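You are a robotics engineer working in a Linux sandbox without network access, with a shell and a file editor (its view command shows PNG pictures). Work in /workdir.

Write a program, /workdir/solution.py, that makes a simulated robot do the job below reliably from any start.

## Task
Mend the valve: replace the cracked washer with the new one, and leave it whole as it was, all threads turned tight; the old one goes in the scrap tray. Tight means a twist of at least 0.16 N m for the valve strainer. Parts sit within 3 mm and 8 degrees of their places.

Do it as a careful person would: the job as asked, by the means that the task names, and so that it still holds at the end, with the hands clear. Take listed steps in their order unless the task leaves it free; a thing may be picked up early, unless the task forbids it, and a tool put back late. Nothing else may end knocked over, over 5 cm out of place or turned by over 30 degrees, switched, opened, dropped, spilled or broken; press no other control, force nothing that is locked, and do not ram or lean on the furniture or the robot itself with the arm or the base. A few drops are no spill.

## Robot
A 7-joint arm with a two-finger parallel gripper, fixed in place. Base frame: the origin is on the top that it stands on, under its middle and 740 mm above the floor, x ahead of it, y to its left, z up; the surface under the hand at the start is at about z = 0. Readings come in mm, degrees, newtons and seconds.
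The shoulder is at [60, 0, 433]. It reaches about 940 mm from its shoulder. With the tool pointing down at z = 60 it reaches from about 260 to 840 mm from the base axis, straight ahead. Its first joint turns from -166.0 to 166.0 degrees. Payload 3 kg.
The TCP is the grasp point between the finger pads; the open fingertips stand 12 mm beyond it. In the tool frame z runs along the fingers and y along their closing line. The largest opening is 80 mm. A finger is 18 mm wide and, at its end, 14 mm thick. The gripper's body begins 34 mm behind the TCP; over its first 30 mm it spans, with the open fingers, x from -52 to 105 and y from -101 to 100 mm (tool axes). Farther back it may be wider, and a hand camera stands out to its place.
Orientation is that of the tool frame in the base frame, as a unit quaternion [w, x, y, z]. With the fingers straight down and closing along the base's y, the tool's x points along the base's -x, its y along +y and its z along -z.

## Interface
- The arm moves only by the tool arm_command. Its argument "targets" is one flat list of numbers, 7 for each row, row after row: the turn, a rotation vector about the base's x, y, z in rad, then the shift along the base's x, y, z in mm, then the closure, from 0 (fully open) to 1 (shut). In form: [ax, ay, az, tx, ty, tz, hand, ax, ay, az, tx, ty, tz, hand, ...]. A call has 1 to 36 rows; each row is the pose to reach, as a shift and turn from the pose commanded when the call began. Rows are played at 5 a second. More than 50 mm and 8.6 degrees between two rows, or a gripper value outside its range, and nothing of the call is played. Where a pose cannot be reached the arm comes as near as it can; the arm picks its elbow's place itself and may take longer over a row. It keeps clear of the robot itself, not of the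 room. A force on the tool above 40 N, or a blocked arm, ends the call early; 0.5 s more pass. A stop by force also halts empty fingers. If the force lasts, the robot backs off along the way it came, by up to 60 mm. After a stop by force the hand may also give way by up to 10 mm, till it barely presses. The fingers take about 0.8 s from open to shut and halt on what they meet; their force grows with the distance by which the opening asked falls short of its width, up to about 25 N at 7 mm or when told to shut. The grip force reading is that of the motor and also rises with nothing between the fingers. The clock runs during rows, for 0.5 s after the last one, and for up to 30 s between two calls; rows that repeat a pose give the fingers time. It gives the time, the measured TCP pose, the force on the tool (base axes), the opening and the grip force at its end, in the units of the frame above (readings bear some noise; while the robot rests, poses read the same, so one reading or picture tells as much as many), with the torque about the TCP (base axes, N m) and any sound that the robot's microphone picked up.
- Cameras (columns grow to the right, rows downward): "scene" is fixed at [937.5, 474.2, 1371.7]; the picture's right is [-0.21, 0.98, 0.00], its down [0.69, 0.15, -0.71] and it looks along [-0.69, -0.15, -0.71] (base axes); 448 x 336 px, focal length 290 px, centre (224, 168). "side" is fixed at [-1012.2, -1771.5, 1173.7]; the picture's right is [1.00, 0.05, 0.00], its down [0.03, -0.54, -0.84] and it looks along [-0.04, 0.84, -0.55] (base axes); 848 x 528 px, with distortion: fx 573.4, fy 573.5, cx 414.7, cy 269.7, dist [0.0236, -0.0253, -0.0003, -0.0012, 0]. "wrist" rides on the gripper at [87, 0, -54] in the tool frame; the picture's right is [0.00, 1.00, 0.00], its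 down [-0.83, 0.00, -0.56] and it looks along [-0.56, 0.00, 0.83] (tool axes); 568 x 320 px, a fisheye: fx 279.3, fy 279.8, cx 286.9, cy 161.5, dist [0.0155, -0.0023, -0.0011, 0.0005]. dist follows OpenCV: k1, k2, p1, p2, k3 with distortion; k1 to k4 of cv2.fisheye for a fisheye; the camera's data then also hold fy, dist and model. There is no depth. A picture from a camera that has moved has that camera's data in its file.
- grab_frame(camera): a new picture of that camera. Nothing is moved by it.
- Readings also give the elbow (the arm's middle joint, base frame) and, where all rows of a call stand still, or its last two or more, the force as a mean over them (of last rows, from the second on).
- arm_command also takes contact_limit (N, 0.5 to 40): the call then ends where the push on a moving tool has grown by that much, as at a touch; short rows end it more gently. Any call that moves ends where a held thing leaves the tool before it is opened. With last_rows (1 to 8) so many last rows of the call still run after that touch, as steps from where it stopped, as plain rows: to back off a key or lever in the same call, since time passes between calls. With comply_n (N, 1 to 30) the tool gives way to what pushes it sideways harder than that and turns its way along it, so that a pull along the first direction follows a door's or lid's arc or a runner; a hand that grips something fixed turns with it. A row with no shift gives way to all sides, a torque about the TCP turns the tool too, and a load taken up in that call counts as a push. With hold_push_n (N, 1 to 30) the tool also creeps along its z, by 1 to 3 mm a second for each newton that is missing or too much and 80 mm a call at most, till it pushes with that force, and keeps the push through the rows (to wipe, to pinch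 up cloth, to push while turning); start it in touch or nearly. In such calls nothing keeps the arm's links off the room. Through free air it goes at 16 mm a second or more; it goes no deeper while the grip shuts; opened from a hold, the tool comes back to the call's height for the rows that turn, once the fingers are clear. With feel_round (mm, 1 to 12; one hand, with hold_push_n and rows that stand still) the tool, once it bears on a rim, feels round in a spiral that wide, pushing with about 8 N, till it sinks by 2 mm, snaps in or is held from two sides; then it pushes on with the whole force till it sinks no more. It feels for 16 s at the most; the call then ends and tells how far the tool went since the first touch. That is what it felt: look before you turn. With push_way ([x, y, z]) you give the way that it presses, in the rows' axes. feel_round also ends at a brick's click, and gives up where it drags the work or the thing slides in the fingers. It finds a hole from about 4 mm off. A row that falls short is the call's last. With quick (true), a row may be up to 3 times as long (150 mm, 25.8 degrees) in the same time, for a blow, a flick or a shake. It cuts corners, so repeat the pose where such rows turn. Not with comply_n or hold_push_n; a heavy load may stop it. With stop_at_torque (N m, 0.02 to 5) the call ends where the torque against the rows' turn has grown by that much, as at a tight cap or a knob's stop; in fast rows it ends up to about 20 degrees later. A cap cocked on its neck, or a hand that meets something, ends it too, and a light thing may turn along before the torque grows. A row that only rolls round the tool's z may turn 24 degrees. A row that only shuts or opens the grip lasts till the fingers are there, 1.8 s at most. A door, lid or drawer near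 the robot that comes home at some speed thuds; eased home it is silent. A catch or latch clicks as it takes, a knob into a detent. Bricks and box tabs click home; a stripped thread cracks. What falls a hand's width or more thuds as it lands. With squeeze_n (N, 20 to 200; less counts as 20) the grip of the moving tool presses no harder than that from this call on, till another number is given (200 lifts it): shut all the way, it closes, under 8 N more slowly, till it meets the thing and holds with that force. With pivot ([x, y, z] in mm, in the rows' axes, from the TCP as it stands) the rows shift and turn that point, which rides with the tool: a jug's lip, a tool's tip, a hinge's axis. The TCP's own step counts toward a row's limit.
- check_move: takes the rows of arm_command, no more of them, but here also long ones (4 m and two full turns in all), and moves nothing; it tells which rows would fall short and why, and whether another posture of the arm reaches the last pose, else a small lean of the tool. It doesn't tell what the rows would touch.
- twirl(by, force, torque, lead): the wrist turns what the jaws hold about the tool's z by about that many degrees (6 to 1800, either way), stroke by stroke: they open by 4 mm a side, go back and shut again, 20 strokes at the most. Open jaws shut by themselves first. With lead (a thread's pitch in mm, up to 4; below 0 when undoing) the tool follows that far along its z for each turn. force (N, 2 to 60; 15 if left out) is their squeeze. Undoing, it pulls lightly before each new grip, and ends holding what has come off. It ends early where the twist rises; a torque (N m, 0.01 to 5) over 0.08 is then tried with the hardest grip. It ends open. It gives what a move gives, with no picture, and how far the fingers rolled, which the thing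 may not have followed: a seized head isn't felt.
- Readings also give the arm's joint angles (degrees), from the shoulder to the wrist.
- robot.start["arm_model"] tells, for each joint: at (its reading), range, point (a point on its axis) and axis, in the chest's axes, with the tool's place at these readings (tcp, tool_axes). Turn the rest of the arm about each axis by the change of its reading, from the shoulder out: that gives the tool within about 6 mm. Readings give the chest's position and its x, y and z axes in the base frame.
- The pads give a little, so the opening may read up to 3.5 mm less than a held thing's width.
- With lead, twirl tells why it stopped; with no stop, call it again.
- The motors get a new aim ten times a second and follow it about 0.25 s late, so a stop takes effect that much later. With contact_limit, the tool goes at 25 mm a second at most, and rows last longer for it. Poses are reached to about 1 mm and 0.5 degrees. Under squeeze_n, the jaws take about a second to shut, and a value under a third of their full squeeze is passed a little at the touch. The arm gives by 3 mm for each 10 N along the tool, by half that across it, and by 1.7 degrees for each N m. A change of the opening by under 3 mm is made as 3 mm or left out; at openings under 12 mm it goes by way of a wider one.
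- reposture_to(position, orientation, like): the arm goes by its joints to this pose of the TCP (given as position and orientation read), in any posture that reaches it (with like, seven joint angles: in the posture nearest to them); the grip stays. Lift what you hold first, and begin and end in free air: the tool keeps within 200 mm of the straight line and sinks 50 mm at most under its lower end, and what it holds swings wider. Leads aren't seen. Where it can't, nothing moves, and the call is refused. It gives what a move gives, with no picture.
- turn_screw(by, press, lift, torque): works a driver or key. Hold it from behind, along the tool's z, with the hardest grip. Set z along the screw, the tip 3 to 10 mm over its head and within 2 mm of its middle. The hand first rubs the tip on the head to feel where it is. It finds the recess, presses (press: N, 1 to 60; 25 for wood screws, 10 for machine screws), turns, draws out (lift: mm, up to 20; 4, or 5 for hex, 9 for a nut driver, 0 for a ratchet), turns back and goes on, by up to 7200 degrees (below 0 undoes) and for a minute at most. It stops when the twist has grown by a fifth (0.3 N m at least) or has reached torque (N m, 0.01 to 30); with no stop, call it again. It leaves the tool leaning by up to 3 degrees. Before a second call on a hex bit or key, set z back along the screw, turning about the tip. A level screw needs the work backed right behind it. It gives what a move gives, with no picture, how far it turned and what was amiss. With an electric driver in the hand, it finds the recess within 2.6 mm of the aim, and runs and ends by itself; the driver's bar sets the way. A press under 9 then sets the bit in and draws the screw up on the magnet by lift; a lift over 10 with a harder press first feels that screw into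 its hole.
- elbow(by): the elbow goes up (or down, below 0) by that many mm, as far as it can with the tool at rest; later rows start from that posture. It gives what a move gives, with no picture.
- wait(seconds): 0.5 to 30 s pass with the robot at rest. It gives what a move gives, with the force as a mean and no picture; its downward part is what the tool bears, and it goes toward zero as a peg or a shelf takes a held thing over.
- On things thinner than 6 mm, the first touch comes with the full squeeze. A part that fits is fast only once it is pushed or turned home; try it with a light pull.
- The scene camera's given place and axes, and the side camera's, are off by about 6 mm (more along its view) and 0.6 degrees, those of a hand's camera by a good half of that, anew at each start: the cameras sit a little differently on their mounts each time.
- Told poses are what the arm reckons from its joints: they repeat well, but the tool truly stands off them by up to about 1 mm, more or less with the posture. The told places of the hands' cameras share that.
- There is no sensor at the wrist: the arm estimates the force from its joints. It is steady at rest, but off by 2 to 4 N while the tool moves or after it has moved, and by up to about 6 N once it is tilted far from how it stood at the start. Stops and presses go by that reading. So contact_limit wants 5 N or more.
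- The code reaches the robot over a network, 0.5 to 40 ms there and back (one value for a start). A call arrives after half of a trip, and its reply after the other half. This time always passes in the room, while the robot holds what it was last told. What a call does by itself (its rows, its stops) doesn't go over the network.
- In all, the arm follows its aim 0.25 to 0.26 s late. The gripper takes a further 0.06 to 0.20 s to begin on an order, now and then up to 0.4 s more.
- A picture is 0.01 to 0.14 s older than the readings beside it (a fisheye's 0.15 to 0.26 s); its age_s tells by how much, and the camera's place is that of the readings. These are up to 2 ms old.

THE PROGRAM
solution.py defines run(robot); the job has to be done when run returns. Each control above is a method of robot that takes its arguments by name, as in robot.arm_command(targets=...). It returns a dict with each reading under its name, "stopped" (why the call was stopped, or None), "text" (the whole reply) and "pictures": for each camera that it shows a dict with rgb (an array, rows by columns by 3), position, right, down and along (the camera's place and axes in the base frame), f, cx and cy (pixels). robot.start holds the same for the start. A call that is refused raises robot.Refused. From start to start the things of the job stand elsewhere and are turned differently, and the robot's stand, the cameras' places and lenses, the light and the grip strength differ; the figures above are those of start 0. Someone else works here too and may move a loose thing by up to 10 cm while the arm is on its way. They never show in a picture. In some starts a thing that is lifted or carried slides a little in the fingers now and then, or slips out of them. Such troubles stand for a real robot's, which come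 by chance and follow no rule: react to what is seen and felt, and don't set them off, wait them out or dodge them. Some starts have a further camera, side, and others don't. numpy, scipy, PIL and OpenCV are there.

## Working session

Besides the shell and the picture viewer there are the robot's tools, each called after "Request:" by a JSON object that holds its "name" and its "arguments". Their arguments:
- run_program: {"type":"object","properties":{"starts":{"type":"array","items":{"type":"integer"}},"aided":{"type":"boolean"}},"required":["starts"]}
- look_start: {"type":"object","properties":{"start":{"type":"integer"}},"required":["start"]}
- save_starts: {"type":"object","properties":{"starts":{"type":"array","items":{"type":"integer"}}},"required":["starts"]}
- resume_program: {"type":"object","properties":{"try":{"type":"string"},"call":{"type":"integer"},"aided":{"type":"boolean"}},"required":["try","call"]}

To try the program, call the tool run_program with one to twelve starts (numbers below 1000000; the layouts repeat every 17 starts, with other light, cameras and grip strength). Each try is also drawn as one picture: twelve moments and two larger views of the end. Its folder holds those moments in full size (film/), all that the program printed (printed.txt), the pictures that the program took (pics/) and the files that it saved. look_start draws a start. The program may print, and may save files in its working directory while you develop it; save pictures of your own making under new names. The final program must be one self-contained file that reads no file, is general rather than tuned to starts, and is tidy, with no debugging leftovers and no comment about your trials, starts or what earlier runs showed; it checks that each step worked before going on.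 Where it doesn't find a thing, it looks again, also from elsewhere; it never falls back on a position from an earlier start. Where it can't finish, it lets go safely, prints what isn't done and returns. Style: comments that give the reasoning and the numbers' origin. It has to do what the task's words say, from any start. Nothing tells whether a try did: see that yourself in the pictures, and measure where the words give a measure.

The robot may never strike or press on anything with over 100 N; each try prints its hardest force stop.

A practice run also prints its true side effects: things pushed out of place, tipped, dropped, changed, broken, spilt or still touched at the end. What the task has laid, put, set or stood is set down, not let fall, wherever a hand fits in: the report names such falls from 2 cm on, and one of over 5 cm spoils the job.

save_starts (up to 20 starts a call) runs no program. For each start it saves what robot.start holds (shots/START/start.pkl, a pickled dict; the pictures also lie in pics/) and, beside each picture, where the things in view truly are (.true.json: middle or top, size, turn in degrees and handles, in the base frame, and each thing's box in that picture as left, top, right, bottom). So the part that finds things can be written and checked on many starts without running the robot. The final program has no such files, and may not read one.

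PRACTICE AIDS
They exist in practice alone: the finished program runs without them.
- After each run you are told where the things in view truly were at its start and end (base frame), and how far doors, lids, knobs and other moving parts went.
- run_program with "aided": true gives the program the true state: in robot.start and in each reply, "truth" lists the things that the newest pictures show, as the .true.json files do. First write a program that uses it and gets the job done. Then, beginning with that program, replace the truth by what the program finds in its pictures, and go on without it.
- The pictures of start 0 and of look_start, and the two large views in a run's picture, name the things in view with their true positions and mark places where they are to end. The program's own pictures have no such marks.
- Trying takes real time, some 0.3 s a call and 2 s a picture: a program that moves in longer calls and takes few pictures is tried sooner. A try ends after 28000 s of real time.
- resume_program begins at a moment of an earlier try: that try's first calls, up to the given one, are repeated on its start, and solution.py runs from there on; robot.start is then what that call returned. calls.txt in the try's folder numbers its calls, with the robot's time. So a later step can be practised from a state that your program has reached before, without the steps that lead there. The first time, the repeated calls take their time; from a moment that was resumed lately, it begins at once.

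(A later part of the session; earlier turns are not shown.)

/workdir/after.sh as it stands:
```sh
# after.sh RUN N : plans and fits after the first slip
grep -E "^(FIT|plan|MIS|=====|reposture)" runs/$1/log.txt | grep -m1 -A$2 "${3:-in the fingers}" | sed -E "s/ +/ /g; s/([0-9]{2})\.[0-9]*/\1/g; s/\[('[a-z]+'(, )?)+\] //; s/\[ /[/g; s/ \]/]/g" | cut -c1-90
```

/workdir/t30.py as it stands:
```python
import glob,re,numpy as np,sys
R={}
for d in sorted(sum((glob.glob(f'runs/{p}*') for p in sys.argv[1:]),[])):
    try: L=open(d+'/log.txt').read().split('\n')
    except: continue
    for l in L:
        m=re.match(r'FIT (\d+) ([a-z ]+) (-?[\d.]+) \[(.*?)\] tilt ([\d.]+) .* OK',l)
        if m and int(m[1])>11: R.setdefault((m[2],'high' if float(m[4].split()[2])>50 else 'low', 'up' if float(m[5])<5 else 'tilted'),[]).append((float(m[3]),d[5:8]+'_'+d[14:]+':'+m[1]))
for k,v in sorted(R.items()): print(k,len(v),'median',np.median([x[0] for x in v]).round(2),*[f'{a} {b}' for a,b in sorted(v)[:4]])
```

```bash
cd /workdir && cat src/d_job.py
```

```text
# ---------------------------------------------------------------------------------------------
# The job.

CLEAR = 140  # what travels above this height passes over the valve, the tallest thing of the job
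HIGH = 420  # from here the hand may swing about: the leaflet, 265 mm high, is the tallest thing around
MID_REACH = 480  # from the shoulder: half way between the least and the greatest reach at the table
LEAD = 2  # the strainer's thread rises by this much a turn
ASKEW = (0, 20, 45, 76, 104)  # tilts to start from for a part that sticks, leans or hangs on something
# The edge of the plate that the arm stands on, as the wrist camera shows it. It overhangs the table.
ROBOT_PLATE = Shape(box=(400, 362, 95)).cloud(pose_at([-50, 46, 0]))


class CannotFinish(Exception):
    """Looking again and trying again haven't helped."""


@dataclass
class Option:
    """A pose that the hand might take. Its cost is on the scale of crowding: 12 is as bad as a near miss."""
    cost: float
    tcp: np.ndarray
    attitude: tuple
    gap: float
    width: float = 0.0  # of the part between the fingers


def lookout(bearing):
    """A pose from which the camera, which looks 34 degrees ahead, overlooks the arm's reach at a bearing."""
    return at(SHOULDER + 370 * heading(bearing), HIGH + 30), (0, 12, 0)


def upright_angles(axis):
    """The pitch and roll that stand an axis, given in the tool frame, upright."""
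    return np.degrees(np.arctan2(axis[0], -axis[2])), np.degrees(np.arcsin(np.clip(axis[1], -1, 1)))


def sight_blocked(points, target, line, width=15):
    """Whether some of the points stand above a line of sight that leads from a target to the camera."""
    share = (points - target)[:, :2] @ line[:2] / (line[:2] @ line[:2] + 1e-9)
    off = points - target - share[:, None] * line
    return ((share > 0) & (share < 1) & (np.hypot(off[:, 0], off[:, 1]) < width) & (off[:, 2] > 0)).any()


class Job:
    """Knows where the things are, and brings each part to its place."""

    def __init__(self, robot):
        self.hand = Hand(robot)
        self.old_washer = Thing("cracked washer", WASHER, "grey", 0.45, tilts=(0, 90),
                                seat=SEAT, hold=6.5, width=33, ledge=1.5)
        # A full grip would squash the new washer's hole out of round, leaving it a third of its play.
        self.new_washer = replace(self.old_washer, name="new washer", tint="red", close_to=30)
        self.poppet = Thing("poppet", POPPET, "brass", 0.45, tilts=(0, 127, 180),
                            seat=84.7, hold=12.5, width=17, ledge=5.6)
        self.spring = Thing("spring", SPRING, "grey", 0.36, tilts=(0, 90),
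                            seat=100.6, hold=18, width=13.5, ledge=6, play=2.2)
        self.strainer = Thing("strainer", STRAINER, "grey", 0.34, tilts=(0, 90, 180),
                              seat=57.7, hold=55, width=52)
        self.stack = [self.old_washer, self.poppet, self.spring, self.strainer]  # the parts that are on the valve
        self.parts = [*self.stack, self.new_washer]
        self.valve = Thing("valve", valve_shape(self.stack), "any", 0.48, floor=PLATE[2])
        self.dish = Thing("dish", Shape(box=(140, 130, 10)), "blue", 0.55, floor=4)
        self.tray = Thing("scrap tray", Shape(box=(110, 110, 25)), "dark", 0.45, floor=4)
        self.stands = [self.valve, self.dish, self.tray]
        self.clutter = np.zeros((0, 3))  # points on other things, and where the table isn't bare
        self.table = np.zeros((0, 3))  # points where it is bare or bears the things of the job
        self.failures = []  # the TCP and the attitude of each pose that failed in the present step
        self.tight = False

    # What is where.

    def floor(self, points):
        """The height at which a part would rest at each of the points."""
        heights = np.zeros(len(points))
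        for stand in self.stands:
            heights[stand.covers(points)] = stand.floor
        return heights

    def obstacles(self, *left_out):
        """Points on everything that the hand must not touch."""
        left_out = (*left_out, *self.stack, self.hand.part)
        clouds = [thing.shape.cloud(thing.pose) for thing in self.stands + self.parts if thing not in left_out]
        if self.valve not in left_out:
            clouds.append(BODY.cloud(self.valve.pose))
        return np.concatenate([self.clutter, *clouds])

    def obstacles_over(self, point, *left_out):
        """Those that matter to a hand at a point. On its axis, the valve is what it works on."""
        if apart(point, self.valve.pose) < 8:
            left_out += (self.valve,)
        points = self.obstacles(*left_out)
        return points[points[:, 2] > max(point[2] - 1, 1)]

    def on_valve(self, part):
        return bool(apart(part.pose, self.valve.pose) < 8 and part.pose[2] > part.seat - 3)

    def restack(self, part, on_valve):
        self.stack = [other for other in self.stack if other is not part] + [part] * on_valve
        self.valve.shape = valve_shape(self.stack)

    def look_for(self, thing):
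        """A picture in which the loose parts count as hiding the thing."""
        view = self.hand.look()
        view.screens = [(part.shape, part.pose) for part in self.parts if part not in (thing, *self.stack)]
        return view

    def rough_poses(self, thing, view, tilt, askew, centre, reach):
        """The likeliest poses within reach of a point, from a search in cells of 12 px."""
        cell = 12 * np.linalg.norm(view.eye - centre) / view.picture["f"]
        places, poses = at(centre, 0) + square_grid(reach, cell), []
        if thing in self.parts:
            # A part lies within the arm's reach, on or near the bare table, and not inside the valve's body.
            reachable = np.abs(apart(places, SHOULDER) - MID_REACH) < 300
            places = places[reachable & (cdist(places, self.table).min(1) < 40) & (apart(places, self.valve.pose) > 25)]
            places = places[(cdist(view.project(places), view.busy) > 10).all(1)]
            places[:, 2] = self.floor(places)
            if apart(self.valve.pose, centre) < reach and tilt < 90:
                # It may be on its seat, or have stuck anywhere up the stem.
                column = self.valve.pose[:3] + np.arange(thing.seat, STEM_TOP)[:, None] * UP
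                sway = 22 if tilt else 2
                poses = candidates(view, thing.shape, tilt, column[3:], sway, 1) if askew else [pose_at(column[0])]
        if tilt or not askew:
            poses += candidates(view, thing.shape, tilt, places, cell, 2 + int(reach / 25))
        if thing in self.stands and thing.pose is not None:  # most likely it hasn't turned
            poses += [np.r_[pose[:3], thing.pose[3:]] for pose in poses[:1]]
        return poses

    def likeness_needed(self, thing, pose, hint):
        """Less will do on the bare table, where chance gives under 0.18, where the thing was left, and for a hint."""
        middle = thing.shape.middle(pose)
        if thing in self.parts and not self.floor(middle[None])[0]:
            if apart(self.obstacles(thing), middle).min() > thing.shape.size / 2 + 15:
                return 0.6 * thing.least_match
        return thing.least_match * (0.7 if hint or thing.left_at(pose) else 1)

    def sightings(self, thing, views, centre, reach, hint=False):
        """The poses within reach of a point at which the views show a thing, the best first."""
        found = []
        for tilt, askew in [*product(thing.tilts, [False]), *product(ASKEW if thing in self.parts else (), [True])]:
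            if askew and any(score > thing.least_match + 0.12 for score, _ in found):
                break  # it clearly rests in one of the plain ways
            for rough in [pose for view in views for pose in self.rough_poses(thing, view, tilt, askew, centre, reach)]:
                score, pose = settle(views, thing.shape, rough, askew)
                log_try(views, thing, pose, score, centre)  #dev
                tints = ("any", *(tint(view, thing.shape, pose) for view in views))
                if thing.tint in tints and score > self.likeness_needed(thing, pose, hint):
                    found.append((score, pose))
        if thing is self.tray:  # the valve's plate is as dark and nearly as large
            found = [fit for fit in found if apart(fit[1], self.valve.pose) > 60]
        log_tries(found)  #dev
        return distinct(thing.shape, [pose for _, pose in sorted(found, key=lambda fit: -fit[0])], thing.shape.size, 3)

    def find(self, thing, views, centre, reach):
        """Notes the best such pose, and tells whether there is one."""
        poses = self.sightings(thing, views, centre, reach)
        if poses:
            thing.pose = poses[0]
        return bool(poses)

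    def survey(self):
        """Finds the valve, calibrates the camera on it and maps what stands around it."""
        hand = self.hand
        hand.open(FULL_GAP)
        # It looks ahead of the hand first, then to either side, with views that overlap by half.
        first = np.clip(azimuth(hand.aim), -75, 75)
        bearings = first + np.array([0, -40, 40, -80, 80, -120, 120, -160, 160, -20, 20, -60, 60, 0])
        hand.unhook(*lookout(first))
        for bearing in bearings[np.abs(bearings) <= 115]:
            try:
                hand.move_high(*lookout(bearing))
                if self.find(self.valve, [hand.look()], at(SHOULDER + MID_REACH * heading(bearing), 0), 350):
                    pairs = self.look_around()
                    self.calibrate_camera()
                    self.map_table(pairs)
                    return
            except Mishap as mishap:
                print(f"Looking again: {mishap}.")
                hand.mount_error = np.zeros(6)
        raise CannotFinish("the valve, its dish and the scrap tray weren't all found")

    def look_around(self):
        """Three pairs of views from high above the valve; the two of a pair are 44 mm apart."""
        hand, centre = self.hand, self.valve.pose[:3]
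        views = []
        for twist, side in product((-70, 50, 170), (-90, 90)):
            hand.move(at(centre + 22 * heading(azimuth(centre) + twist + side), HIGH), (twist, 8, 0))
            views.append(hand.look())
        return list(zip(views[::2], views[1::2]))

    def calibrate_camera(self):
        """The camera is some 3 mm off its told place, far more than the parts' play on the stem."""
        hand, valve = self.hand, self.valve
        views = []
        # From far to near, so that the error is mostly known by the time that it would distort the outline.
        for twist, height in ((170, 320), (170, 200), (50, 200), (-70, 200), (30, 160)):
            hand.move(at(valve.pose, height), (twist, 0, 0))
            poses = [valve.pose] * len(views)
            views.append(hand.look())
            if not self.find(valve, views[-1:], valve.pose[:3], 30):
                raise Mishap("the valve isn't where it seemed to be")
            hand.mount_error, valve.pose = calibrate(views, valve.shape, poses + [valve.pose])
        scores = [match(view, valve.shape, valve.pose[None]).item() for view in views]
        log("calibrated", hand.mount_error[:3], np.degrees(hand.mount_error[3:]), valve.pose, np.array(scores))  #dev
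        if min(scores) < valve.least_match:
            raise Mishap("the views of the valve don't agree")

    def map_table(self, pairs):
        """Finds the dish, the tray, the bare table and whatever else stands on it."""
        views, centre = sum(pairs, ()), self.valve.pose[:3]
        for view in views:
            view.mount(self.hand.mount_error)
        for stand in (self.dish, self.tray):
            # Pictures on the leaflet look alike, but don't keep their place from view to view.
            poses = np.array([pose for view in views[::2] for pose in self.sightings(stand, [view], centre, 330)])
            if not len(poses):
                raise Mishap(f"the {stand.name} doesn't show")
            stand.pose = poses[np.argmax(sum(match(view, stand.shape, poses, coarse=True) for view in views))]
        self.new_washer.pose = pose_at(at(self.dish.pose, self.dish.floor))
        # The table is bare where it has the hue that is commonest round the valve. Shadows change
        # the hue little and take up to two thirds of the light.
        cells = centre + square_grid(420, 15)
        seen = np.array([view.shows(cells, view.project(cells)) for view in views])
        colours = np.log([sample(view.smooth, view.project(cells)) + 3 for view in views])
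        colours -= np.median(colours[seen & (apart(cells, centre) < 250)], 0)
        bare = (seen & (np.ptp(colours, axis=-1) < 0.5) & (colours.mean(-1) > -1.1)).sum(0) > 0.5 * seen.sum(0)
        standing = np.concatenate([standing_points(*pair) for pair in pairs])
        for stand in self.stands:
            bare |= stand.covers(cells, 25)
            own = stand.covers(standing, 25) & (standing[:, 2] < stand.shape.height + 20)
            standing = standing[~own & ~stand.covers(standing)]  # points high over it come from glints
        standing = standing[(cdist(standing, standing) < 20).sum(1) > 3]  # lone points are mistracked
        tops = standing[standing[:, 2] > 150] + 50 * UP  # the leaflet's blank margin gives no points
        # What is behind the leaflet hasn't been seen, so the hand has to stay away from there.
        bare &= [not sight_blocked(tops, cell, at(centre, 0) - cell, 30) for cell in cells]
        self.table, self.clutter = cells[bare], np.r_[standing, tops, cells[~bare], ROBOT_PLATE]
        log_map(self)  #dev

    def locate(self, thing):
        """Ends with the hand over the thing and its pose fresh from a close picture."""
        if thing in self.stack:
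            thing.pose = pose_at(self.valve.pose[:3] + thing.seat * UP)
        last = thing.pose
        with suppress(OutOfReach):
            if self.inspect(thing):
                return
        # A scan covers 200 mm, twice as far as a thing gets moved. It is made from several sides,
        # since the valve hides some of the table, and round a ring, since a part may roll.
        ring = [last[:3] + 200 * heading(angle) for angle in range(0, 360, 60)]
        tall = self.clutter[self.clutter[:, 2] > 100]
        ring = [centre for centre in ring if apart(self.table, centre).min() < 60 and (apart(tall, centre) > 90).all()]
        for centres, twists in (([last[:3]], (30, 170, -70)), (ring, (30,)), ([last[:3]], (110, -20)), (ring, (170,))):
            checked = []
            for centre, twist in product(centres, twists):
                with suppress(OutOfReach):
                    for pose in self.scan(thing, centre, twist):
                        if all(apart(pose, other) > thing.shape.size for other in checked):
                            thing.pose = pose
                            checked.append(pose)
                            if self.inspect(thing):
                                return
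< truncated lines 263-417 >
...deep as the ledge and the palm let them, and have to reach the part.
                    tcp = contact - aside * turn[:, 0]
                    short = shallow + max(0, FINGERTIP + (tcp[2] - ledge - sag) / turn[2, 2],
                                          ((tcp - cloud) @ turn[:, 2]).max() + 2 - PALM)
                    if short < FINGERTIP + 1.6:
                        extra = 0.6 * abs(aside) + shallow + 2.5 * max(0, short - 9) + 0.6 * (10 - room)
                        yield Option(cost + extra, tcp - short * turn[:, 2], (twist, pitch, 0),
                                     min(span + room, FULL_GAP), across)

    def pick(self, part):
        """Takes up a part that has just been located."""
        hand = self.hand
        points = self.obstacles_over(at(part.middle, part.shape.cloud(part.pose)[:, 2].min() + 2), part)
        grasp = self.choose(self.grasps(part), points)
        above = grasp.tcp + 30 * UP
        above += self.headroom([(above, orientation(above, grasp.attitude))], points) * UP
        hand.open(grasp.gap)
        self.failures.append((grasp.tcp, grasp.attitude))  # until the part is in the fingers
        self.travel(at(above, max(above[2], part.shape.cloud(part.pose)[:, 2].max() + 22)), grasp.attitude)
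        if not hand.feel_to(grasp.tcp[2], step=4, force=8) and hand.aim[2] > grasp.tcp[2] + 2:
            raise Mishap(f"the way down to the {part.name} is blocked")
        if part is self.strainer and part in self.stack and part.pose[2] < part.seat + 16:  # on the neck
            self.unscrew()
        else:
            hand.grip(part, grasp.width)
        self.failures.pop()
        self.restack(part, False)
        # The valve weighs 22 N: a part that jams on the stem must not lift it.
        lift = max(CLEAR - part.pose[2], 20) if apart(part.middle, self.valve.pose) < 30 else 20
        if not hand.feel_to(hand.aim[2] + lift, step=5, force=10):
            hand.feel_to(grasp.tcp[2], force=10)
            hand.open(grasp.gap)
            raise Mishap(f"the {part.name} is stuck")

    def carrying(self, point, attitude):
        """The TCP that rests the held part on a point."""
        hand = self.hand
        turn = orientation(point, attitude)
        tilt = np.degrees(np.arccos(np.clip((turn @ frames(hand.grasp))[2, 2], -1, 1)))
        return point + (hand.part.shape.depth(tilt) if tilt > 3 else 0) * UP - turn @ hand.grasp[:3]

    def standing_attitude(self, point):
        """The attitude that stands the held part on a point, as upright as there is room for."""
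        hand = self.hand
        axis = frames(hand.grasp)[:, 2]
        pitch, roll = upright_angles(axis) if abs(axis[1]) < 0.5 else (0, 0)  # a part held by its ends is laid down
        pitch, roll = np.clip(pitch, -45, 80), np.clip(roll, -8, 8) if abs(pitch) < 20 else 0
        liked = hand.attitude[0] if apart(point, hand.aim) < 60 else EASY_TWIST
        options = []
        for attitude in product(TWISTS, np.linspace(pitch, 0, 1 + int(abs(pitch) / 4)), [roll]):
            tilt = np.degrees(np.arccos(np.clip(orientation(point, attitude)[2] @ axis, -1, 1)))
            cost = 0.6 * tilt + 0.02 * abs(attitude[0] - liked)
            options.append(Option(cost, self.carrying(point, attitude), attitude, hand.gap + 12))
        return self.choose(options, self.obstacles_over(point + 3 * UP)).attitude

    def free_spot(self, part):
        """A place on the bare table near the valve where the hand can work on every thing."""
        spots = self.table[(np.abs(apart(self.table, SHOULDER) - MID_REACH) < 160) & (self.floor(self.table) == 0)]
        points = self.obstacles()
        distances = cdist(spots[:, :2], points[:, :2])
        # The gripper's body reaches out 110 mm, from 45 mm over the table on.
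        tall = (points[:, 2] > 40) | ((part.shape.height > 40) & (points[:, 2] > 5))
        cramped = np.maximum(np.where(tall, 125, 60) - distances, 0).max(1)
        # Where the bare table ends may be its edge, over which a part that slips could roll.
        exposed = np.maximum(130 - distances[:, points[:, 2] == 0], 0).max(1, initial=0)
        return spots[np.argmin(8 * cramped + exposed + apart(spots, self.valve.pose))]

    def let_go(self):
        """Opens by 6 mm a side only, which fits into the tray and between other things."""
        hand = self.hand
        hand.part.placed = True
        hand.open(min(hand.width + 12, FULL_GAP))

    def set_down(self, spot):
        """Lowers the held part till it stands on a spot, after a look at how it sits in the fingers."""
        hand, part = self.hand, self.hand.part
        attitude = self.standing_attitude(spot)
        self.travel(self.carrying(spot + 28 * UP, attitude), attitude)
        hand.look()
        attitude = self.standing_attitude(spot)
        self.travel(self.carrying(spot + 15 * UP, attitude), attitude)
        z = self.carrying(spot, attitude)[2] - 0.5
        if not hand.feel_to(z) and hand.aim[2] > z + 14:  # it may have slid that far and still be held
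            self.clutter = np.r_[self.clutter, [spot]]
            raise Mishap(f"something lies where the {part.name} was to stand")
        self.let_go()
        hand.move(hand.aim + 35 * UP, step=15)

    def park(self, part):
        self.set_down(self.free_spot(part))

    def scrap(self, part):
        self.locate(self.tray)
        self.set_down(at(self.tray.pose, self.tray.floor))

    def held_well(self, part):
        """Whether the grasp is fit for threading. Only the spring has play enough for a leaning hand."""
        pitch, roll = upright_angles(frames(self.hand.grasp)[:, 2])
        overlap = FINGERTIP - part.shape.cloud(self.hand.grasp)[:, 2].min()
        return overlap > 3 and abs(roll) < 8 and (-48 < pitch < 83 if part is self.spring else abs(pitch) < 15)

    def fit(self, part):
        """Threads the held part over the stem and leaves it on its seat, else parks it for a new grip."""
        hand = self.hand
        # After two tries by sight it feels around. The pictures are least sure along their view.
        for ahead, aside in ((0, 0), (0, 0), (1, 0), (-1, 0), (0, 1), (0, -1), (2, 0), (-2, 0)):
            if not self.held_well(part):
                break
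            self.locate(self.valve)
            if not self.held_well(part):
                break
            attitude = self.standing_attitude(self.valve.pose[:3] + part.seat * UP)
            forward = heading(azimuth(self.valve.pose) + attitude[0])
            axis = self.valve.pose[:3] + part.play * (ahead * forward + aside * np.cross(UP, forward))
            touch = self.carrying(axis + STEM_TOP * UP, attitude)
            seated = touch[2] - STEM_TOP + part.seat
            self.travel(touch + 10 * UP, attitude)
            if part is self.strainer:
                # Its thread takes it 6 mm over its seat; off centre it stands on the neck, 12 mm over.
                hand.feel_to(seated + 5)
                threaded = hand.aim[2] < seated + 8.5
            else:
                # Slowly over the stem's tip, with the least force that the arm can tell.
                threaded = hand.feel_to(touch[2] - 6, step=1.5, force=5)
                if threaded:
                    # Down to the seat, or till the palm nearly meets the stem, which guides it the rest of the way.
                    hand.feel_to(max(seated + 0.3, axis[2] + STEM_TOP + 1.5 - PALM), force=8)
            if threaded:
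                self.let_go()
                self.restack(part, True)
                if part is self.strainer:
                    self.screw()
                hand.move(at(hand.aim, self.travel_height()), step=15)
                return
            log("MISS", part.name, loud=True)  #dev
            hand.feel_to(touch[2] + 8, step=5, force=10)
        self.park(part)

    def unscrew(self):
        """Turns the strainer back, stroke by stroke, till a light pull lifts it."""
        hand, strainer, axis = self.hand, self.strainer, self.hand.aim
        binds, self.tight = not strainer.placed, False
        for _ in range(12):
            hand.move(at(axis, hand.aim[2]), (-50, 0, 0))
            hand.grip(strainer, strainer.width)
            # One that fell onto the neck is wedged and would drag the valve round; a pull frees it.
            if binds and self.lifts_off():
                return
            # The hand rises with the thread, and stops before the 0.5 N m at which the valve turns along.
            binds = not hand.try_move(hand.aim + LEAD * 210 / 360 * UP, (160, 0, 0), stop_at_torque=0.35)
            if strainer.pose[2] > strainer.seat + 5 and self.lifts_off():
                return
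            hand.open(strainer.width + 14)
        raise Mishap("the strainer doesn't come off")

    def lifts_off(self):
        """A pull that is too light to lift the valve's 22 N; tells whether the strainer came along."""
        start = self.hand.aim
        free = self.hand.try_move(start + 12 * UP, step=2, contact_limit=8)
        if not free:
            self.hand.move(start)
        return free

    def screw(self):
        """Runs the strainer down its three turns of thread and tightens it."""
        hand, strainer = self.hand, self.strainer
        seated = self.valve.pose[:3] + (strainer.seat + strainer.hold) * UP
        # Four long strokes end 200 degrees short of the seat, where they would drag the loose valve round.
        for _ in range(4):
            hand.move(at(seated, hand.aim[2]), (150, 0, 0))
            hand.grip(strainer, strainer.width)
            free = hand.try_move(hand.aim - LEAD * 220 / 360 * UP, (-70, 0, 0), stop_at_torque=0.35)
            self.let_go()
            if not free:
                break
        # 0.3 N m is the 0.16 asked for plus the reading's error. It is tight for sure once that
        # torque comes again without the fingers rolling any farther.
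        for _ in range(6):
            hand.move(seated, (60, 0, 0))
            reply = hand.twirl(by=500, force=20, lead=LEAD, torque=0.3)
            if "torque asked" in reply["text"] and abs(reply["fingers rolled"]) < 30:
                self.tight = True
                return
        raise Mishap("the strainer doesn't come tight")

    # The steps.

    def transfer(self, part, deliver, arrived):
        """Brings a part to its place, until a look at it shows that it has arrived."""
        self.failures = []
        for _ in range(14):
            log("=====", part.name, deliver.__name__)  #dev
            try:
                if self.hand.contortion > 75:  # leaning grasps wind the arm up
                    overhead = at(SHOULDER + 550 * heading(azimuth(self.valve.pose)), HIGH)
                    self.hand.move_high(overhead, (EASY_TWIST, 0, 0))
                if not self.hand.part:
                    self.locate(part)
                    if arrived(part):
                        part.placed = True
                        return
                    self.pick(part)
                deliver(part)
            except Mishap as mishap:
                print(f"Trying again: {mishap}.")
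                log("MISHAP", mishap)  #dev
                self.back_off()
                if not self.hand.part and not part.placed:
                    self.note_fall(part)
        raise CannotFinish(f"the {part.name} didn't get to its place")

    def note_fall(self, part):
        """The first place to look for a part that slipped is straight below.

        But before the hand goes low near the valve, it has to know that the strainer isn't perched on the stem.
        """
        self.restack(part, False)
        if apart(part.middle, self.valve.pose) < (100 if part is self.strainer else 8):
            part.pose = pose_at(at(self.valve.pose, part.seat))
        else:
            part.pose = pose_at(at(part.middle, self.floor(part.middle[None])[0]))

    def back_off(self):
        """Rises straight up from wherever a step broke off."""
        hand = self.hand
        # Fingers that are shut on the stem, or on a strainer still in its thread, would lift the valve.
        if hand.closure == 1 and hand.part in (None, *self.stack):
            hand.open(np.clip(hand.gap + 12, 30, FULL_GAP))
        hand.try_move(at(hand.aim, max(hand.aim[2] + 10, self.travel_height())), tuple(hand.coordinates()[3:]), step=15)

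    def parked(self, part):
        return part not in self.stack and not self.floor(part.middle[None])[0]

    def scrapped(self, part):
        # One that slipped into the tray is set down anew, unless the fingers can't get at it.
        tries = sum(np.linalg.norm(tcp - part.middle) < 25 for tcp, _ in self.failures)
        return self.tray.covers(part.middle[None], -8)[0] and (part.placed or tries >= 2)

    def seated(self, part):
        # The task allows 3 mm and 8 degrees, of which the pictures' error takes some. The spring is
        # too loose on the stem to stick, and its picture is unsure by a coil (5 mm).
        height, tilt = (6, 15) if part is self.spring else (2, 6)
        in_place = abs(part.pose[2] - self.valve.pose[2] - part.seat) < height and tilt_of(part.pose) < tilt
        return part in self.stack and in_place and part.placed and (self.tight or part is not self.strainer)

    def steps(self):
        """In the leaflet's order: what each does, its part, how it is delivered and how checked."""
        return [("take off the strainer", self.strainer, self.park, self.parked),
                ("take off the spring", self.spring, self.park, self.parked),
                ("take off the poppet", self.poppet, self.park, self.parked),
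                ("scrap the cracked washer", self.old_washer, self.scrap, self.scrapped),
                ("fit the new washer", self.new_washer, self.fit, self.seated),
                ("refit the poppet", self.poppet, self.fit, self.seated),
                ("refit the spring", self.spring, self.fit, self.seated),
                ("screw the strainer tight", self.strainer, self.fit, self.seated)]

    def withdraw(self):
        """Sets down what the hand still holds, and takes the hand clear."""
        hand = self.hand
        for _ in range(3):
            try:
                self.back_off()
                if hand.part:
                    self.park(hand.part)
                hand.try_move(at(hand.aim, max(hand.aim[2], 2 * CLEAR)))
                return
            except (Mishap, hand.robot.Refused) as trouble:
                print(f"While letting go: {trouble}.")


def run(robot):
    job = Job(robot)
    steps = job.steps()
    try:
        job.survey()
        while steps:
            job.transfer(*steps[0][1:])
            del steps[0]
        print("The valve is mended.")
    except Exception as trouble:  # whatever stops the job, the hand still has to let go safely
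        import traceback; log(traceback.format_exc())  #dev
        print(f"Stopped: {trouble}. Not done: {', '.join(step[0] for step in steps)}.")
        log("STOPPED", trouble)  #dev
    job.withdraw()
```

```bash
cd /workdir && sed -n 263,418p src/d_job.py
```

```text
                thing.pose = last
        raise CannotFinish(f"the {thing.name} wasn't found")

    def scan(self, thing, centre, twist):
        """Hints of where a thing is, seen from well above a point; each needs a closer look."""
        stop = SHOULDER + np.clip(apart(centre, SHOULDER), 300, 680) * heading(azimuth(centre))
        options = [Option(0.02 * z, at(stop, z), (twist, 10, 0), FULL_GAP) for z in (200, 260, 320, 400)]
        view = self.look_from(options, thing)
        # A stand that was moved has taken its parts along.
        for stand in [self.valve] * (thing in self.parts) + [self.dish] * (thing is self.new_washer):
            known = stand.pose
            if self.find(stand, [view], known[:3], 110) and apart(stand.pose, known) < 10:
                stand.pose = known  # from this far, less is the picture's error
        view.busy = view.project(self.clutter[self.clutter[:, 2] > 0])  # the leaflet has pictures of the parts
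        return self.sightings(thing, [view], at(centre, 0), 200, hint=True)

    def look_from(self, options, thing):
        best = self.choose(options, self.obstacles())
        self.travel(best.tcp, best.attitude)
        return self.look_for(thing)

    def viewpoints(self, thing, anew):
        """Places for a close look, 45 mm or more above a thing; anew: from another side."""
        hand, middle = self.hand, thing.middle
        points = self.obstacles_over(middle, thing)
        lowest = middle[2] + thing.shape.size / 2 + 45
        if thing in self.stands or apart(middle, self.valve.pose) < 30:
            lowest = self.travel_height()
        for twist, back, rise in product(TWISTS, (0, 40), (0, 45, 95, 160, 240)):
            if not anew or abs((twist - hand.attitude[0]) % 180 - 90) <= 40:
                tcp = at(middle - back * heading(azimuth(middle) + twist), lowest + rise)
                line = tcp + orientation(tcp, (twist, 0, 0)) @ CAMERA - middle
                cost = 0.02 * abs(twist - EASY_TWIST) + 0.05 * (back + rise) + 8 * sight_blocked(points, middle, line)
                if thing.shape.pattern:  # holes and coils close up when seen from nearly straight above
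                    cost += 0.5 * max(0, 28 - np.degrees(np.arccos(unit(line)[2])))
                yield Option(cost, tcp, (twist, 0, 0), hand.gap)

    def inspect(self, thing):
        """Looks closely at where a thing is thought to be; tells whether it is there.

        One picture does for a thing that stands where it was put. Any other pose may be a shadow,
        a mirror image or still rolling, so two pictures from different sides have to agree on it.
        """
        if thing in self.stands:
            return self.find(thing, [self.look_from(self.viewpoints(thing, False), thing)], thing.pose[:3], 25)
        views = []
        for _ in range(4):
            before, expected = replace(thing), thing.middle
            views.append(self.look_from(self.viewpoints(thing, bool(views)), thing))
            for stand in self.stands:
                gone = stand.covers(expected[None])[0] and not self.find(stand, views[-1:], stand.pose[:3], 12)
                if gone and thing.placed:
                    self.find(stand, views[-1:], stand.pose[:3], 110)  # it may have been moved by up to 10 cm
            if not self.find(thing, views[-2:], expected, 20 + thing.shape.size / 2):
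                self.failures.append((self.hand.aim, self.hand.attitude))  # it may be hidden from this side
                return False
            if before.left_at(thing.pose) or len(views) > 1 and np.linalg.norm(thing.middle - expected) < 20:
                self.restack(thing, self.on_valve(thing))
                return True
        return False

    # Moving the hand.

    def travel_height(self):
        """The TCP's height at which the fingertips and the held part pass over the valve."""
        hand = self.hand
        if hand.part:
            return CLEAR + max(20, np.linalg.norm(hand.part.shape.cloud(hand.grasp), axis=1).max())
        return CLEAR + (20 if self.strainer.placed else 60)  # a strainer that slipped may perch on the stem

    def headroom(self, path, points):
        """By how much the poses have to be raised for the hand to clear the points."""
        for rise in range(0, 300, 20):
            if all(crowding(points, tcp + rise * UP, turn, self.hand.gap) < 6 for tcp, turn in path):
                break
        return rise

    def route(self, tcp, attitude):
        """The legs to a pose: directly if it is close by, else over all that is on the way."""
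        hand = self.hand
        if apart(tcp, hand.aim) < 10 and np.abs(np.subtract(attitude, hand.attitude)).max() < 12:
            return [(tcp, attitude)]
        z = max(self.travel_height(), hand.aim[2], tcp[2])
        level = arc(polar(at(hand.aim, z), hand.attitude), polar(at(tcp, z), attitude), 40, 15)
        z += self.headroom(level, self.obstacles())
        up, across = (at(hand.aim, z), hand.attitude), (at(tcp, z), attitude)
        return [up] * bool(z > hand.aim[2] + 5) + [across] * bool(z > tcp[2] + 5) + [(tcp, attitude)]

    def travel(self, tcp, attitude):
        self.failures.append((tcp, attitude))  # until the hand is there
        for leg in self.route(tcp, attitude):
            self.hand.move(*leg)
        self.failures.pop()

    def repeats(self, option):
        """How often a pose like the option's, or one on the way down to it, has failed."""
        return sum(apart(tcp, option.tcp) < 12 and option.tcp[2] < tcp[2] + 10
                   and abs(option.attitude[0] - twist) < 25 and abs(option.attitude[1] - pitch) < 15
                   for tcp, (twist, pitch, _) in self.failures)

    def choose(self, options, points):
        """The cheapest option that the arm reaches, with failures and its crowding by the points counted in."""
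        queue = [(option.cost, index, False, option) for index, option in enumerate(options)]
        heapify(queue)
        out_of_reach = set()
        while queue:
            cost, index, complete, option = heappop(queue)
            if option.attitude in out_of_reach:
                continue
            if not complete:
                cost += crowding(points, option.tcp, orientation(option.tcp, option.attitude), option.gap)
                heappush(queue, (cost + 10 * self.repeats(option), index, True, option))
            elif self.hand.reaches(self.route(option.tcp, option.attitude)):
                log("plan", float(cost), float(option.cost), option.tcp, np.array(option.attitude), float(option.gap), len(out_of_reach))  #dev
                return option
            else:
                out_of_reach.add(option.attitude)
        raise OutOfReach("the arm doesn't reach there")

    # Moving things.

    def grasps(self, part):
        """The ways to take a part from where it is.

        A lying part is best taken with the hand leaning, so that leaning the other way stands it
        up. Where there is no room for that, it can be taken by its ends and brought into the open.
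        """
        foot, axis, height, tilt = part.pose[:3], frames(part.pose)[:, 2], part.shape.height, tilt_of(part.pose)
        cloud = part.shape.cloud(part.pose)
        ledge = max(cloud[:, 2].min() + 1.5, foot[2] + part.ledge if tilt < 45 else 0)
        if part in self.stack:
            cloud = np.r_[cloud, [self.valve.pose[:3] + STEM_TOP * UP]]
        # A part that stands on its head is taken by its foot.
        hold, width = (height - part.hold, 2 * part.shape.cylinders[0][0]) if tilt > 110 else (part.hold, part.width)
        ways = [(foot + hold * axis, axis, width)]  # where the pads press, the end to come up, the width between them
        if 45 < tilt < 110:
            ways.append((part.middle, None, height + 1))
            if 180 not in part.tilts:
                ways.append((foot + (height - hold) * axis, -axis, width))
        for twist, pitch in product(TWISTS, (0, -10, -20, -27, 10, 20, 30, 40, 50)):
            turn = orientation(part.middle, (twist, pitch, 0))
            sag = HALF_FINGER * abs(turn[2, 0]) + (width / 2 + 19) * abs(turn[2, 1])  # of a fingertip's lowest corner
            for contact, up, across in ways:
                standing, skew = upright_angles((axis if up is None else up) @ turn)
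                skew = 90 - abs(skew) if up is None else abs(skew)
                if skew > 45:
                    continue
                slanted = (across + 18 * np.sin(np.radians(skew))) / np.cos(np.radians(skew))
                span = min(slanted, max(across, 2 * np.abs((cloud - contact) @ turn[:, 1]).max()))
                # Near the table the hand can lean from -20 to 45 degrees.
                cost = 50 if up is None else 0.6 * abs(standing - np.clip(standing, -20, 45))
                cost += 0.04 * skew ** 2 + 0.3 * abs(pitch) + 0.02 * abs(twist - EASY_TWIST)
                # Where it is cramped, the grip may be off the pads' middle, shallow or less open.
                for aside, shallow, room in product((0, -5, 5), (0, 3, 5.5), (10, 5)):
                    # The fingertips go as deep as the ledge and the palm let them, and have to reach the part.
                    tcp = contact - aside * turn[:, 0]
```

```bash
cd /workdir && sh after.sh 043_start144 30; ls runs/043_start144; cat runs/043_start144/printed.txt | head -20
```

```text
MISHAP the spring isn't in the fingers
===== spring fit
plan 0.0 0.0 [469 353 69] [30 0 0] 30 0
FIT 36 spring 0.33 [474 365 8.69] tilt 40 mid [473 357 17] no
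plan 4.0 4.0 [469 353 200] [30 10 0] 80 0
FIT 37 valve 0.15 [500 317 -0.26] tilt 0.0 mid [500 317 62] no
FIT 37 spring 0.25 [434 289 6.5] tilt 90 mid [426 280 6.5] no
plan 4.0 4.0 [469 353 200] [170 10 0] 80 0
FIT 38 valve 0.48 [436 214 -1.01] tilt 0.0 mid [436 214 61] OK
FIT 38 spring 0.29 [451 279 25] tilt 90 mid [443 288 25] OK
plan 2.25 2.25 [443 288 127] [30 0 0] 30 0
FIT 39 spring 0.18 [419 264 22] tilt 62 mid [425 273 28] no
plan 10 10 [304 263 66] [30 0 0] 30 0
FIT 40 spring 0.19 [298 284 -1.] tilt 0.0 mid [298 284 11] no
plan 4.0 4.0 [469 353 200] [-70 10 0] 80 0
FIT 41 valve 0.57 [436 214 -1.37] tilt 0.0 mid [436 214 60] OK
FIT 41 spring 0.55 [623 480 6.5] tilt 90 mid [613 474 6.5] OK
plan 0.0 0.0 [612 474 63] [30 0 0] 30 0
FIT 42 spring 0.58 [624 479 6.5] tilt 90 mid [613 474 6.5] OK
plan 1.0 1.0 [613 474 63] [-20 0 0] 30 0
FIT 43 spring 0.59 [624 479 6.41] tilt 90 mid [613 474 6.4] OK
plan 25 25 [606 470 14] [-10 -10 0] 24 0
plan 0.6 0.6 [436 215 163] [0 0 0] 12 0
FIT 44 valve 0.67 [435 215 0.04] tilt 0.0 mid [435 215 62] OK
plan 0.11 0.11 [442 219 120] [0. 80 0.] 24 0
===== spring fit
plan 0.6 0.6 [435 215 160] [0 0 0] 25 0
FIT 45 valve 0.7 [435 215 0.22] tilt 0.0 mid [435 215 62] OK
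FIT 45 spring 0.44 [436 215 100] tilt 0.0 mid [437 215 112] OK
===== strainer fit
plan 0.0 0.0 [287 305 118] [30 0 0] 25 0
calls.txt
film
film.png
fits.pkl
log.txt
map.pkl
pics
printed.txt
solution.py
view_000.pkl
view_001.pkl
view_002.pkl
view_003.pkl
view_004.pkl
view_005.pkl
view_006.pkl
view_007.pkl
view_008.pkl
view_009.pkl
view_010.pkl
view_011.pkl
view_012.pkl
view_013.pkl
view_014.pkl
view_015.pkl
view_016.pkl
view_017.pkl
view_018.pkl
view_019.pkl
view_020.pkl
view_021.pkl
view_022.pkl
view_023.pkl
view_024.pkl
view_025.pkl
view_026.pkl
view_027.pkl
view_028.pkl
view_029.pkl
view_030.pkl
view_031.pkl
view_032.pkl
view_033.pkl
view_034.pkl
view_035.pkl
view_036.pkl
view_037.pkl
view_038.pkl
view_039.pkl
view_040.pkl
view_041.pkl
view_042.pkl
view_043.pkl
view_044.pkl
view_045.pkl
view_046.pkl
view_047.pkl
view_048.pkl
Trying again: the spring isn't in the fingers.
The valve is mended.
```

View /workdir/runs/043_start144/film.png

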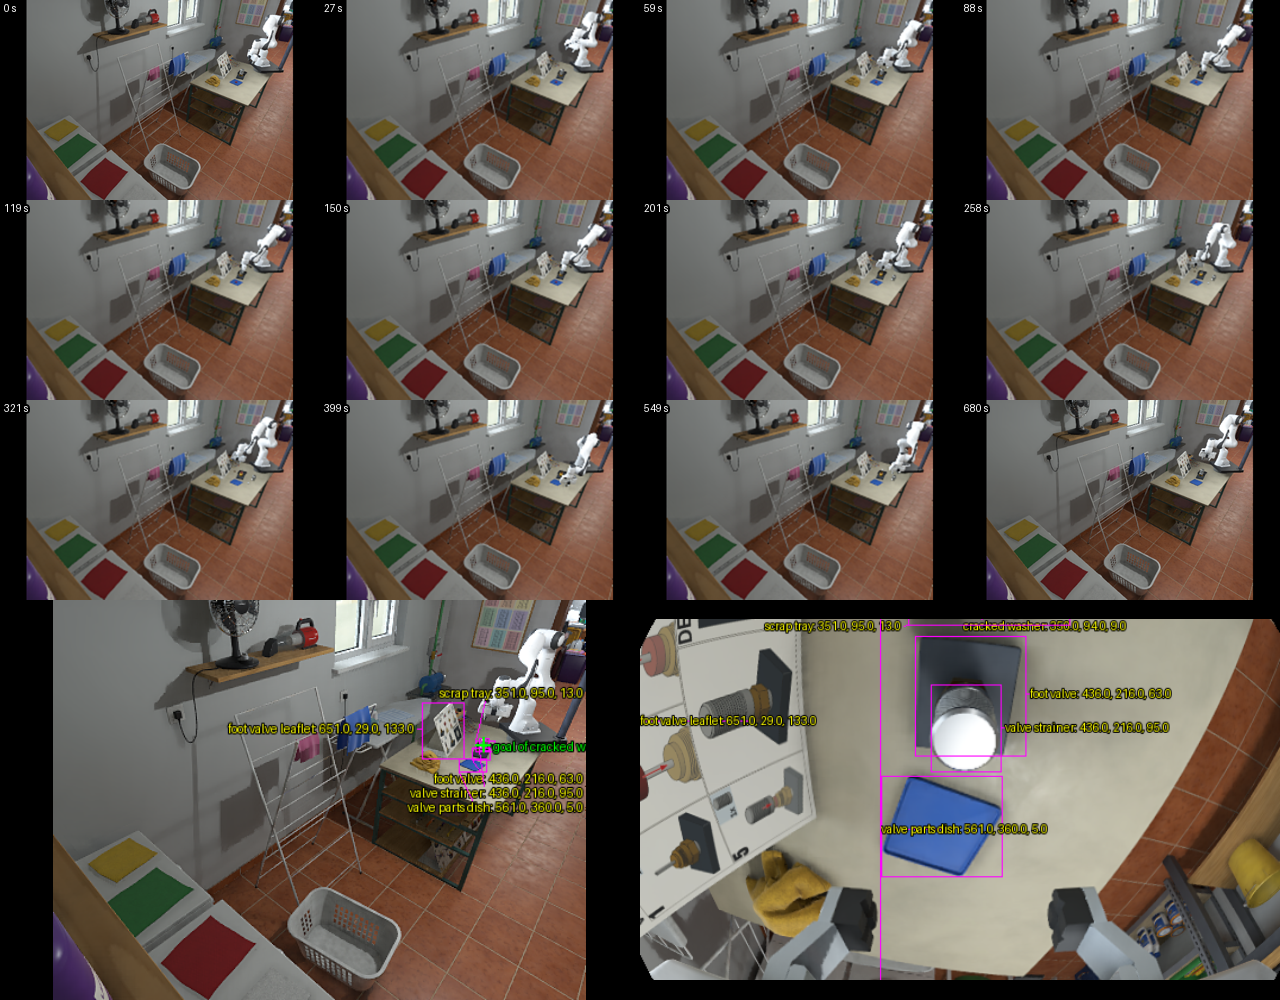

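```bash
cd /workdir && grep -E "^(FIT|plan|MIS|=====|reposture|calib)" runs/043_start144/log.txt | sed -E "s/ +/ /g; s/([0-9]{2})\.[0-9]*/\1/g; s/\[('[a-z]+'(, )?)+\] //; s/\[ /[/g; s/ \]/]/g" | cut -c1-90 | head -100; python t30.py 043
```

```text
FIT 0 valve 0.63 [438 215 -0.55] tilt 0.0 mid [438 215 64] OK
FIT 7 valve 0.7 [433 216 -1.04] tilt 0.0 mid [433 216 64] OK
FIT 8 valve 0.77 [433 216 -0.4] tilt 0.0 mid [433 216 65] OK
FIT 9 valve 0.68 [438 217 0.52] tilt 0.0 mid [438 217 66] OK
FIT 10 valve 0.8 [436 215 -0.46] tilt 0.0 mid [436 215 65] OK
FIT 11 valve 0.79 [436 215 -0.11] tilt 0.0 mid [436 215 65] OK
calibrated [1.54 -0.76 -4.29] [-0.03 0.1 -0.01] [436 215 0. 0. 0. 0.97] [0.71 0.77 0.68 0.
FIT 1 dish 0.94 [560 361 -2.28] tilt 0.0 mid [560 361 2.7] OK
FIT 3 dish 0.93 [560 361 -2.09] tilt 0.0 mid [560 361 2.9] OK
FIT 5 dish 0.54 [624 34 0.04] tilt 0.0 mid [624 34 5.] no
FIT 1 scrap tray 0.84 [351 95 -1.78] tilt 0.0 mid [351 95 10] OK
FIT 3 scrap tray 0.78 [350 93 -0.07] tilt 0.0 mid [350 93 12] OK
FIT 5 scrap tray 0.91 [350 94 -1.65] tilt 0.0 mid [350 94 10] OK
===== strainer park
plan 0.0 0.0 [436 215 160] [30 0 0] 80 0
FIT 12 valve 0.79 [436 215 0.03] tilt 0.0 mid [436 215 65] OK
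FIT 12 strainer 0.64 [436 215 57] tilt 0.0 mid [436 215 94] OK
plan 0.0 0.0 [436 215 112] [30 0 0] 62 0
plan 0.0 0.0 [286 305 55] [30 -0.21 0.] 62 0
FIT 13 held strainer 0.59 [285 305 26] tilt 0.26 [0.09 0.25 0.97] [0. 0.]
plan 0.0 0.0 [286 305 56] [30 -0.42 0.05] 62 0
===== strainer park
plan 0.0 0.0 [286 305 117] [30 0 0] 64 0
FIT 14 strainer 0.45 [287 305 -0.1] tilt 0.13 mid [287 305 36] OK
===== spring park
plan 0.0 0.0 [436 215 160] [30 0 0] 64 0
FIT 15 valve 0.7 [436 215 0.05] tilt 0.0 mid [436 215 62] OK
FIT 15 spring 0.55 [436 215 100] tilt 0.13 mid [436 215 112] OK
plan 0.0 0.0 [436 215 118] [30 0 0] 23 0
plan 0.0 0.0 [406 395 18] [30 0.22 0.] 25 0
plan 0.0 0.0 [406 395 18] [30 0.22 0.] 25 0
===== spring park
plan 0.0 0.0 [407 395 68] [30 0 0] 25 0
FIT 17 spring 0.52 [406 388 6.5] tilt 90 mid [408 400 6.5] OK
plan 1.0 1.0 [408 399 63] [-20 0 0] 25 0
FIT 18 spring 0.46 [407 395 -1.] tilt 0.0 mid [407 395 11] OK
===== poppet park
plan 0.0 0.0 [436 215 160] [30 0 0] 25 0
FIT 19 valve 0.76 [436 215 0.13] tilt 0.0 mid [436 215 62] OK
FIT 19 poppet 0.7 [436 215 84] tilt 0.01 mid [436 215 92] OK
plan 0.0 0.0 [436 215 102] [30 0 0] 27 0
plan 0.2 0.2 [436 20 17] [40 -0.01 0.] 28 0
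FIT 20 held poppet 0.76 [436 21 27] tilt 0.23 [-0.54 -0.12 0.39] [0. 0.]
plan 0.0 0.0 [436 20 18] [40 -0.19 -0.08] 28 0
===== poppet park
plan 0.2 0.2 [436 20 70] [40 0 0] 29 0
FIT 21 poppet 0.73 [436 20 -0.07] tilt 0.18 mid [436 20 7.9] OK
===== cracked washer scrap
plan 0.0 0.0 [436 215 160] [30 0 0] 29 0
FIT 22 valve 0.76 [436 215 0.] tilt 0.0 mid [436 215 62] OK
FIT 22 cracked washer 0.64 [436 215 75] tilt 0.05 mid [436 215 80] OK
plan 3.56 3.56 [436 215 92] [30 0 0] 43 0
plan 0.0 0.0 [350 94 163] [30 0 0] 31 0
FIT 23 held cracked washer 0.25 [350 94 146] tilt 0.38 [-0.23 0.01 0.56] [0. 0.]
FIT 23 scrap tray 0.58 [349 94 -1.59] tilt 0.0 mid [349 94 10] OK
plan 0.0 0.0 [349 93 20] [30 -0.15 0.] 43 0
FIT 24 held cracked washer 0.35 [350 94 31] tilt 0.6 [-0.07 -0.09 0.03] [0. 0.]
plan 0.0 0.0 [349 94 20] [30 0.37 -0.18] 43 0
===== cracked washer scrap
plan 0.0 0.0 [350 93 69] [30 0 0] 44 0
FIT 25 scrap tray 0.38 [365 113 -0.22] tilt 0.0 mid [366 113 12] no
FIT 25 scrap tray 0.36 [350 94 -1.62] tilt 0.0 mid [350 94 10] OK
FIT 25 cracked washer 0.72 [350 93 3.98] tilt 0.02 mid [350 93 8.5] OK
===== new washer fit
plan 0.0 0.0 [560 361 70] [30 0 0] 44 0
FIT 26 dish 0.91 [561 360 -2.07] tilt 0.0 mid [561 360 2.9] OK
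FIT 26 new washer 0.91 [560 359 3.9] tilt 0.2 mid [560 359 8.4] OK
plan 0.0 0.0 [560 359 17] [30 0 0] 43 0
plan 0.0 0.0 [436 215 161] [30 0 0] 31 0
FIT 27 held new washer 0.53 [437 216 147] tilt 0.9 [-0.55 -0.34 0.57] [0. 0.]
FIT 27 valve 0.73 [436 215 0.25] tilt 0.0 mid [436 215 62] OK
plan 0.0 0.0 [435 214 89] [30 -0.25 1.01] 43 0
===== new washer fit
plan 0.0 0.0 [436 215 160] [30 0 0] 44 0
FIT 28 valve 0.74 [436 215 0.25] tilt 0.0 mid [436 215 62] OK
FIT 28 new washer 0.64 [435 215 75] tilt 0.2 mid [435 215 80] OK
===== poppet fit
plan 0.2 0.2 [436 20 70] [40 0 0] 44 0
FIT 29 poppet 0.72 [436 19 -0.07] tilt 0.2 mid [436 19 7.9] OK
plan 0.2 0.2 [436 19 17] [40 0 0] 27 0
plan 0.0 0.0 [436 215 164] [30 0 0] 16 0
FIT 30 held poppet 0.65 [437 215 146] tilt 0.18 [-0.73 0.03 0.68] [0. 0.]
FIT 30 valve 0.7 [436 215 0.17] tilt 0.0 mid [436 215 62] OK
plan 0.0 0.0 [435 214 103] [30 -0.16 -0.09] 28 0
===== poppet fit
plan 0.0 0.0 [436 215 160] [30 0 0] 29 0
FIT 31 valve 0.74 [436 215 0.32] tilt 0.0 mid [436 215 62] OK
FIT 31 poppet 0.7 [436 215 85] tilt 0.17 mid [436 215 93] OK
===== spring fit
plan 0.0 0.0 [407 395 68] [30 0 0] 29 0
FIT 32 spring 0.07 [416 374 6.5] tilt 90 mid [404 378 6.5] no
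plan 4.0 4.0 [407 395 200] [30 10 0] 80 0
FIT 33 valve 0.16 [499 306 -0.38] tilt 0.0 mid [499 306 61] no
FIT 33 spring 0.54 [467 468 -1.] tilt 0.06 mid [467 468 11] OK
plan 0.0 0.0 [467 468 68] [30 0 0] 29 0
FIT 34 spring 0.53 [467 460 6.5] tilt 90 mid [469 472 6.5] OK
plan 1.0 1.0 [469 472 63] [-20 0 0] 29 0
FIT 35 spring 0.47 [468 468 -1.] tilt 0.0 mid [468 468 11] OK
plan 0.0 0.0 [468 468 17] [30 0 0] 23 0
plan 0.0 0.0 [436 215 160] [30 0 0] 13 0
('cracked washer', 'high', 'up') 12 median 0.63 0.4 043_152:24 0.45 043_149:21 0.59 043_145:21 0.61 043_153:21
('cracked washer', 'low', 'up') 12 median 0.78 0.69 043_146:25 0.72 043_144:25 0.74 043_153:24 0.75 043_148:25
('dish', 'low', 'up') 14 median 0.88 0.78 043_151:25 0.79 043_150:25 0.82 043_148:26 0.84 043_147:25
('new washer', 'high', 'up') 12 median 0.64 0.44 043_152:31 0.49 043_149:27 0.62 043_146:28 0.64 043_144:28
('new washer', 'low', 'up') 14 median 0.91 0.87 043_146:26 0.89 043_145:25 0.89 043_153:25 0.9 043_148:26
('poppet', 'high', 'up') 24 median 0.64 0.56 043_154:31 0.58 043_145:30 0.59 043_145:18 0.61 043_152:21
('poppet', 'low', 'tilted') 1 median 0.73 0.73 043_147:29
('poppet', 'low', 'up') 25 median 0.73 0.63 043_146:21 0.64 043_146:29 0.7 043_154:29 0.71 043_152:23
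('scrap tray', 'low', 'up') 24 median 0.69 0.36 043_144:25 0.49 043_155:24 0.52 043_148:25 0.54 043_147:24
('spring', 'high', 'up') 24 median 0.58 0.44 043_144:45 0.51 043_151:33 0.53 043_145:33 0.53 043_155:15
('spring', 'low', 'tilted') 13 median 0.54 0.29 043_144:38 0.51 043_146:32 0.51 043_148:17 0.52 043_144:17
('spring', 'low', 'up') 25 median 0.54 0.4 043_145:17 0.41 043_145:31 0.46 043_144:18 0.46 043_148:33
('strainer', 'high', 'up') 24 median 0.65 0.56 043_148:12 0.57 043_146:12 0.57 043_148:38 0.59 043_154:37
('strainer', 'low', 'up') 24 median 0.52 0.44 043_146:14 0.45 043_144:14 0.45 043_146:36 0.47 043_144:46
('valve', 'low', 'up') 148 median 0.7 0.48 043_144:38 0.57 043_144:41 0.58 043_152:33 0.59 043_146:37
```

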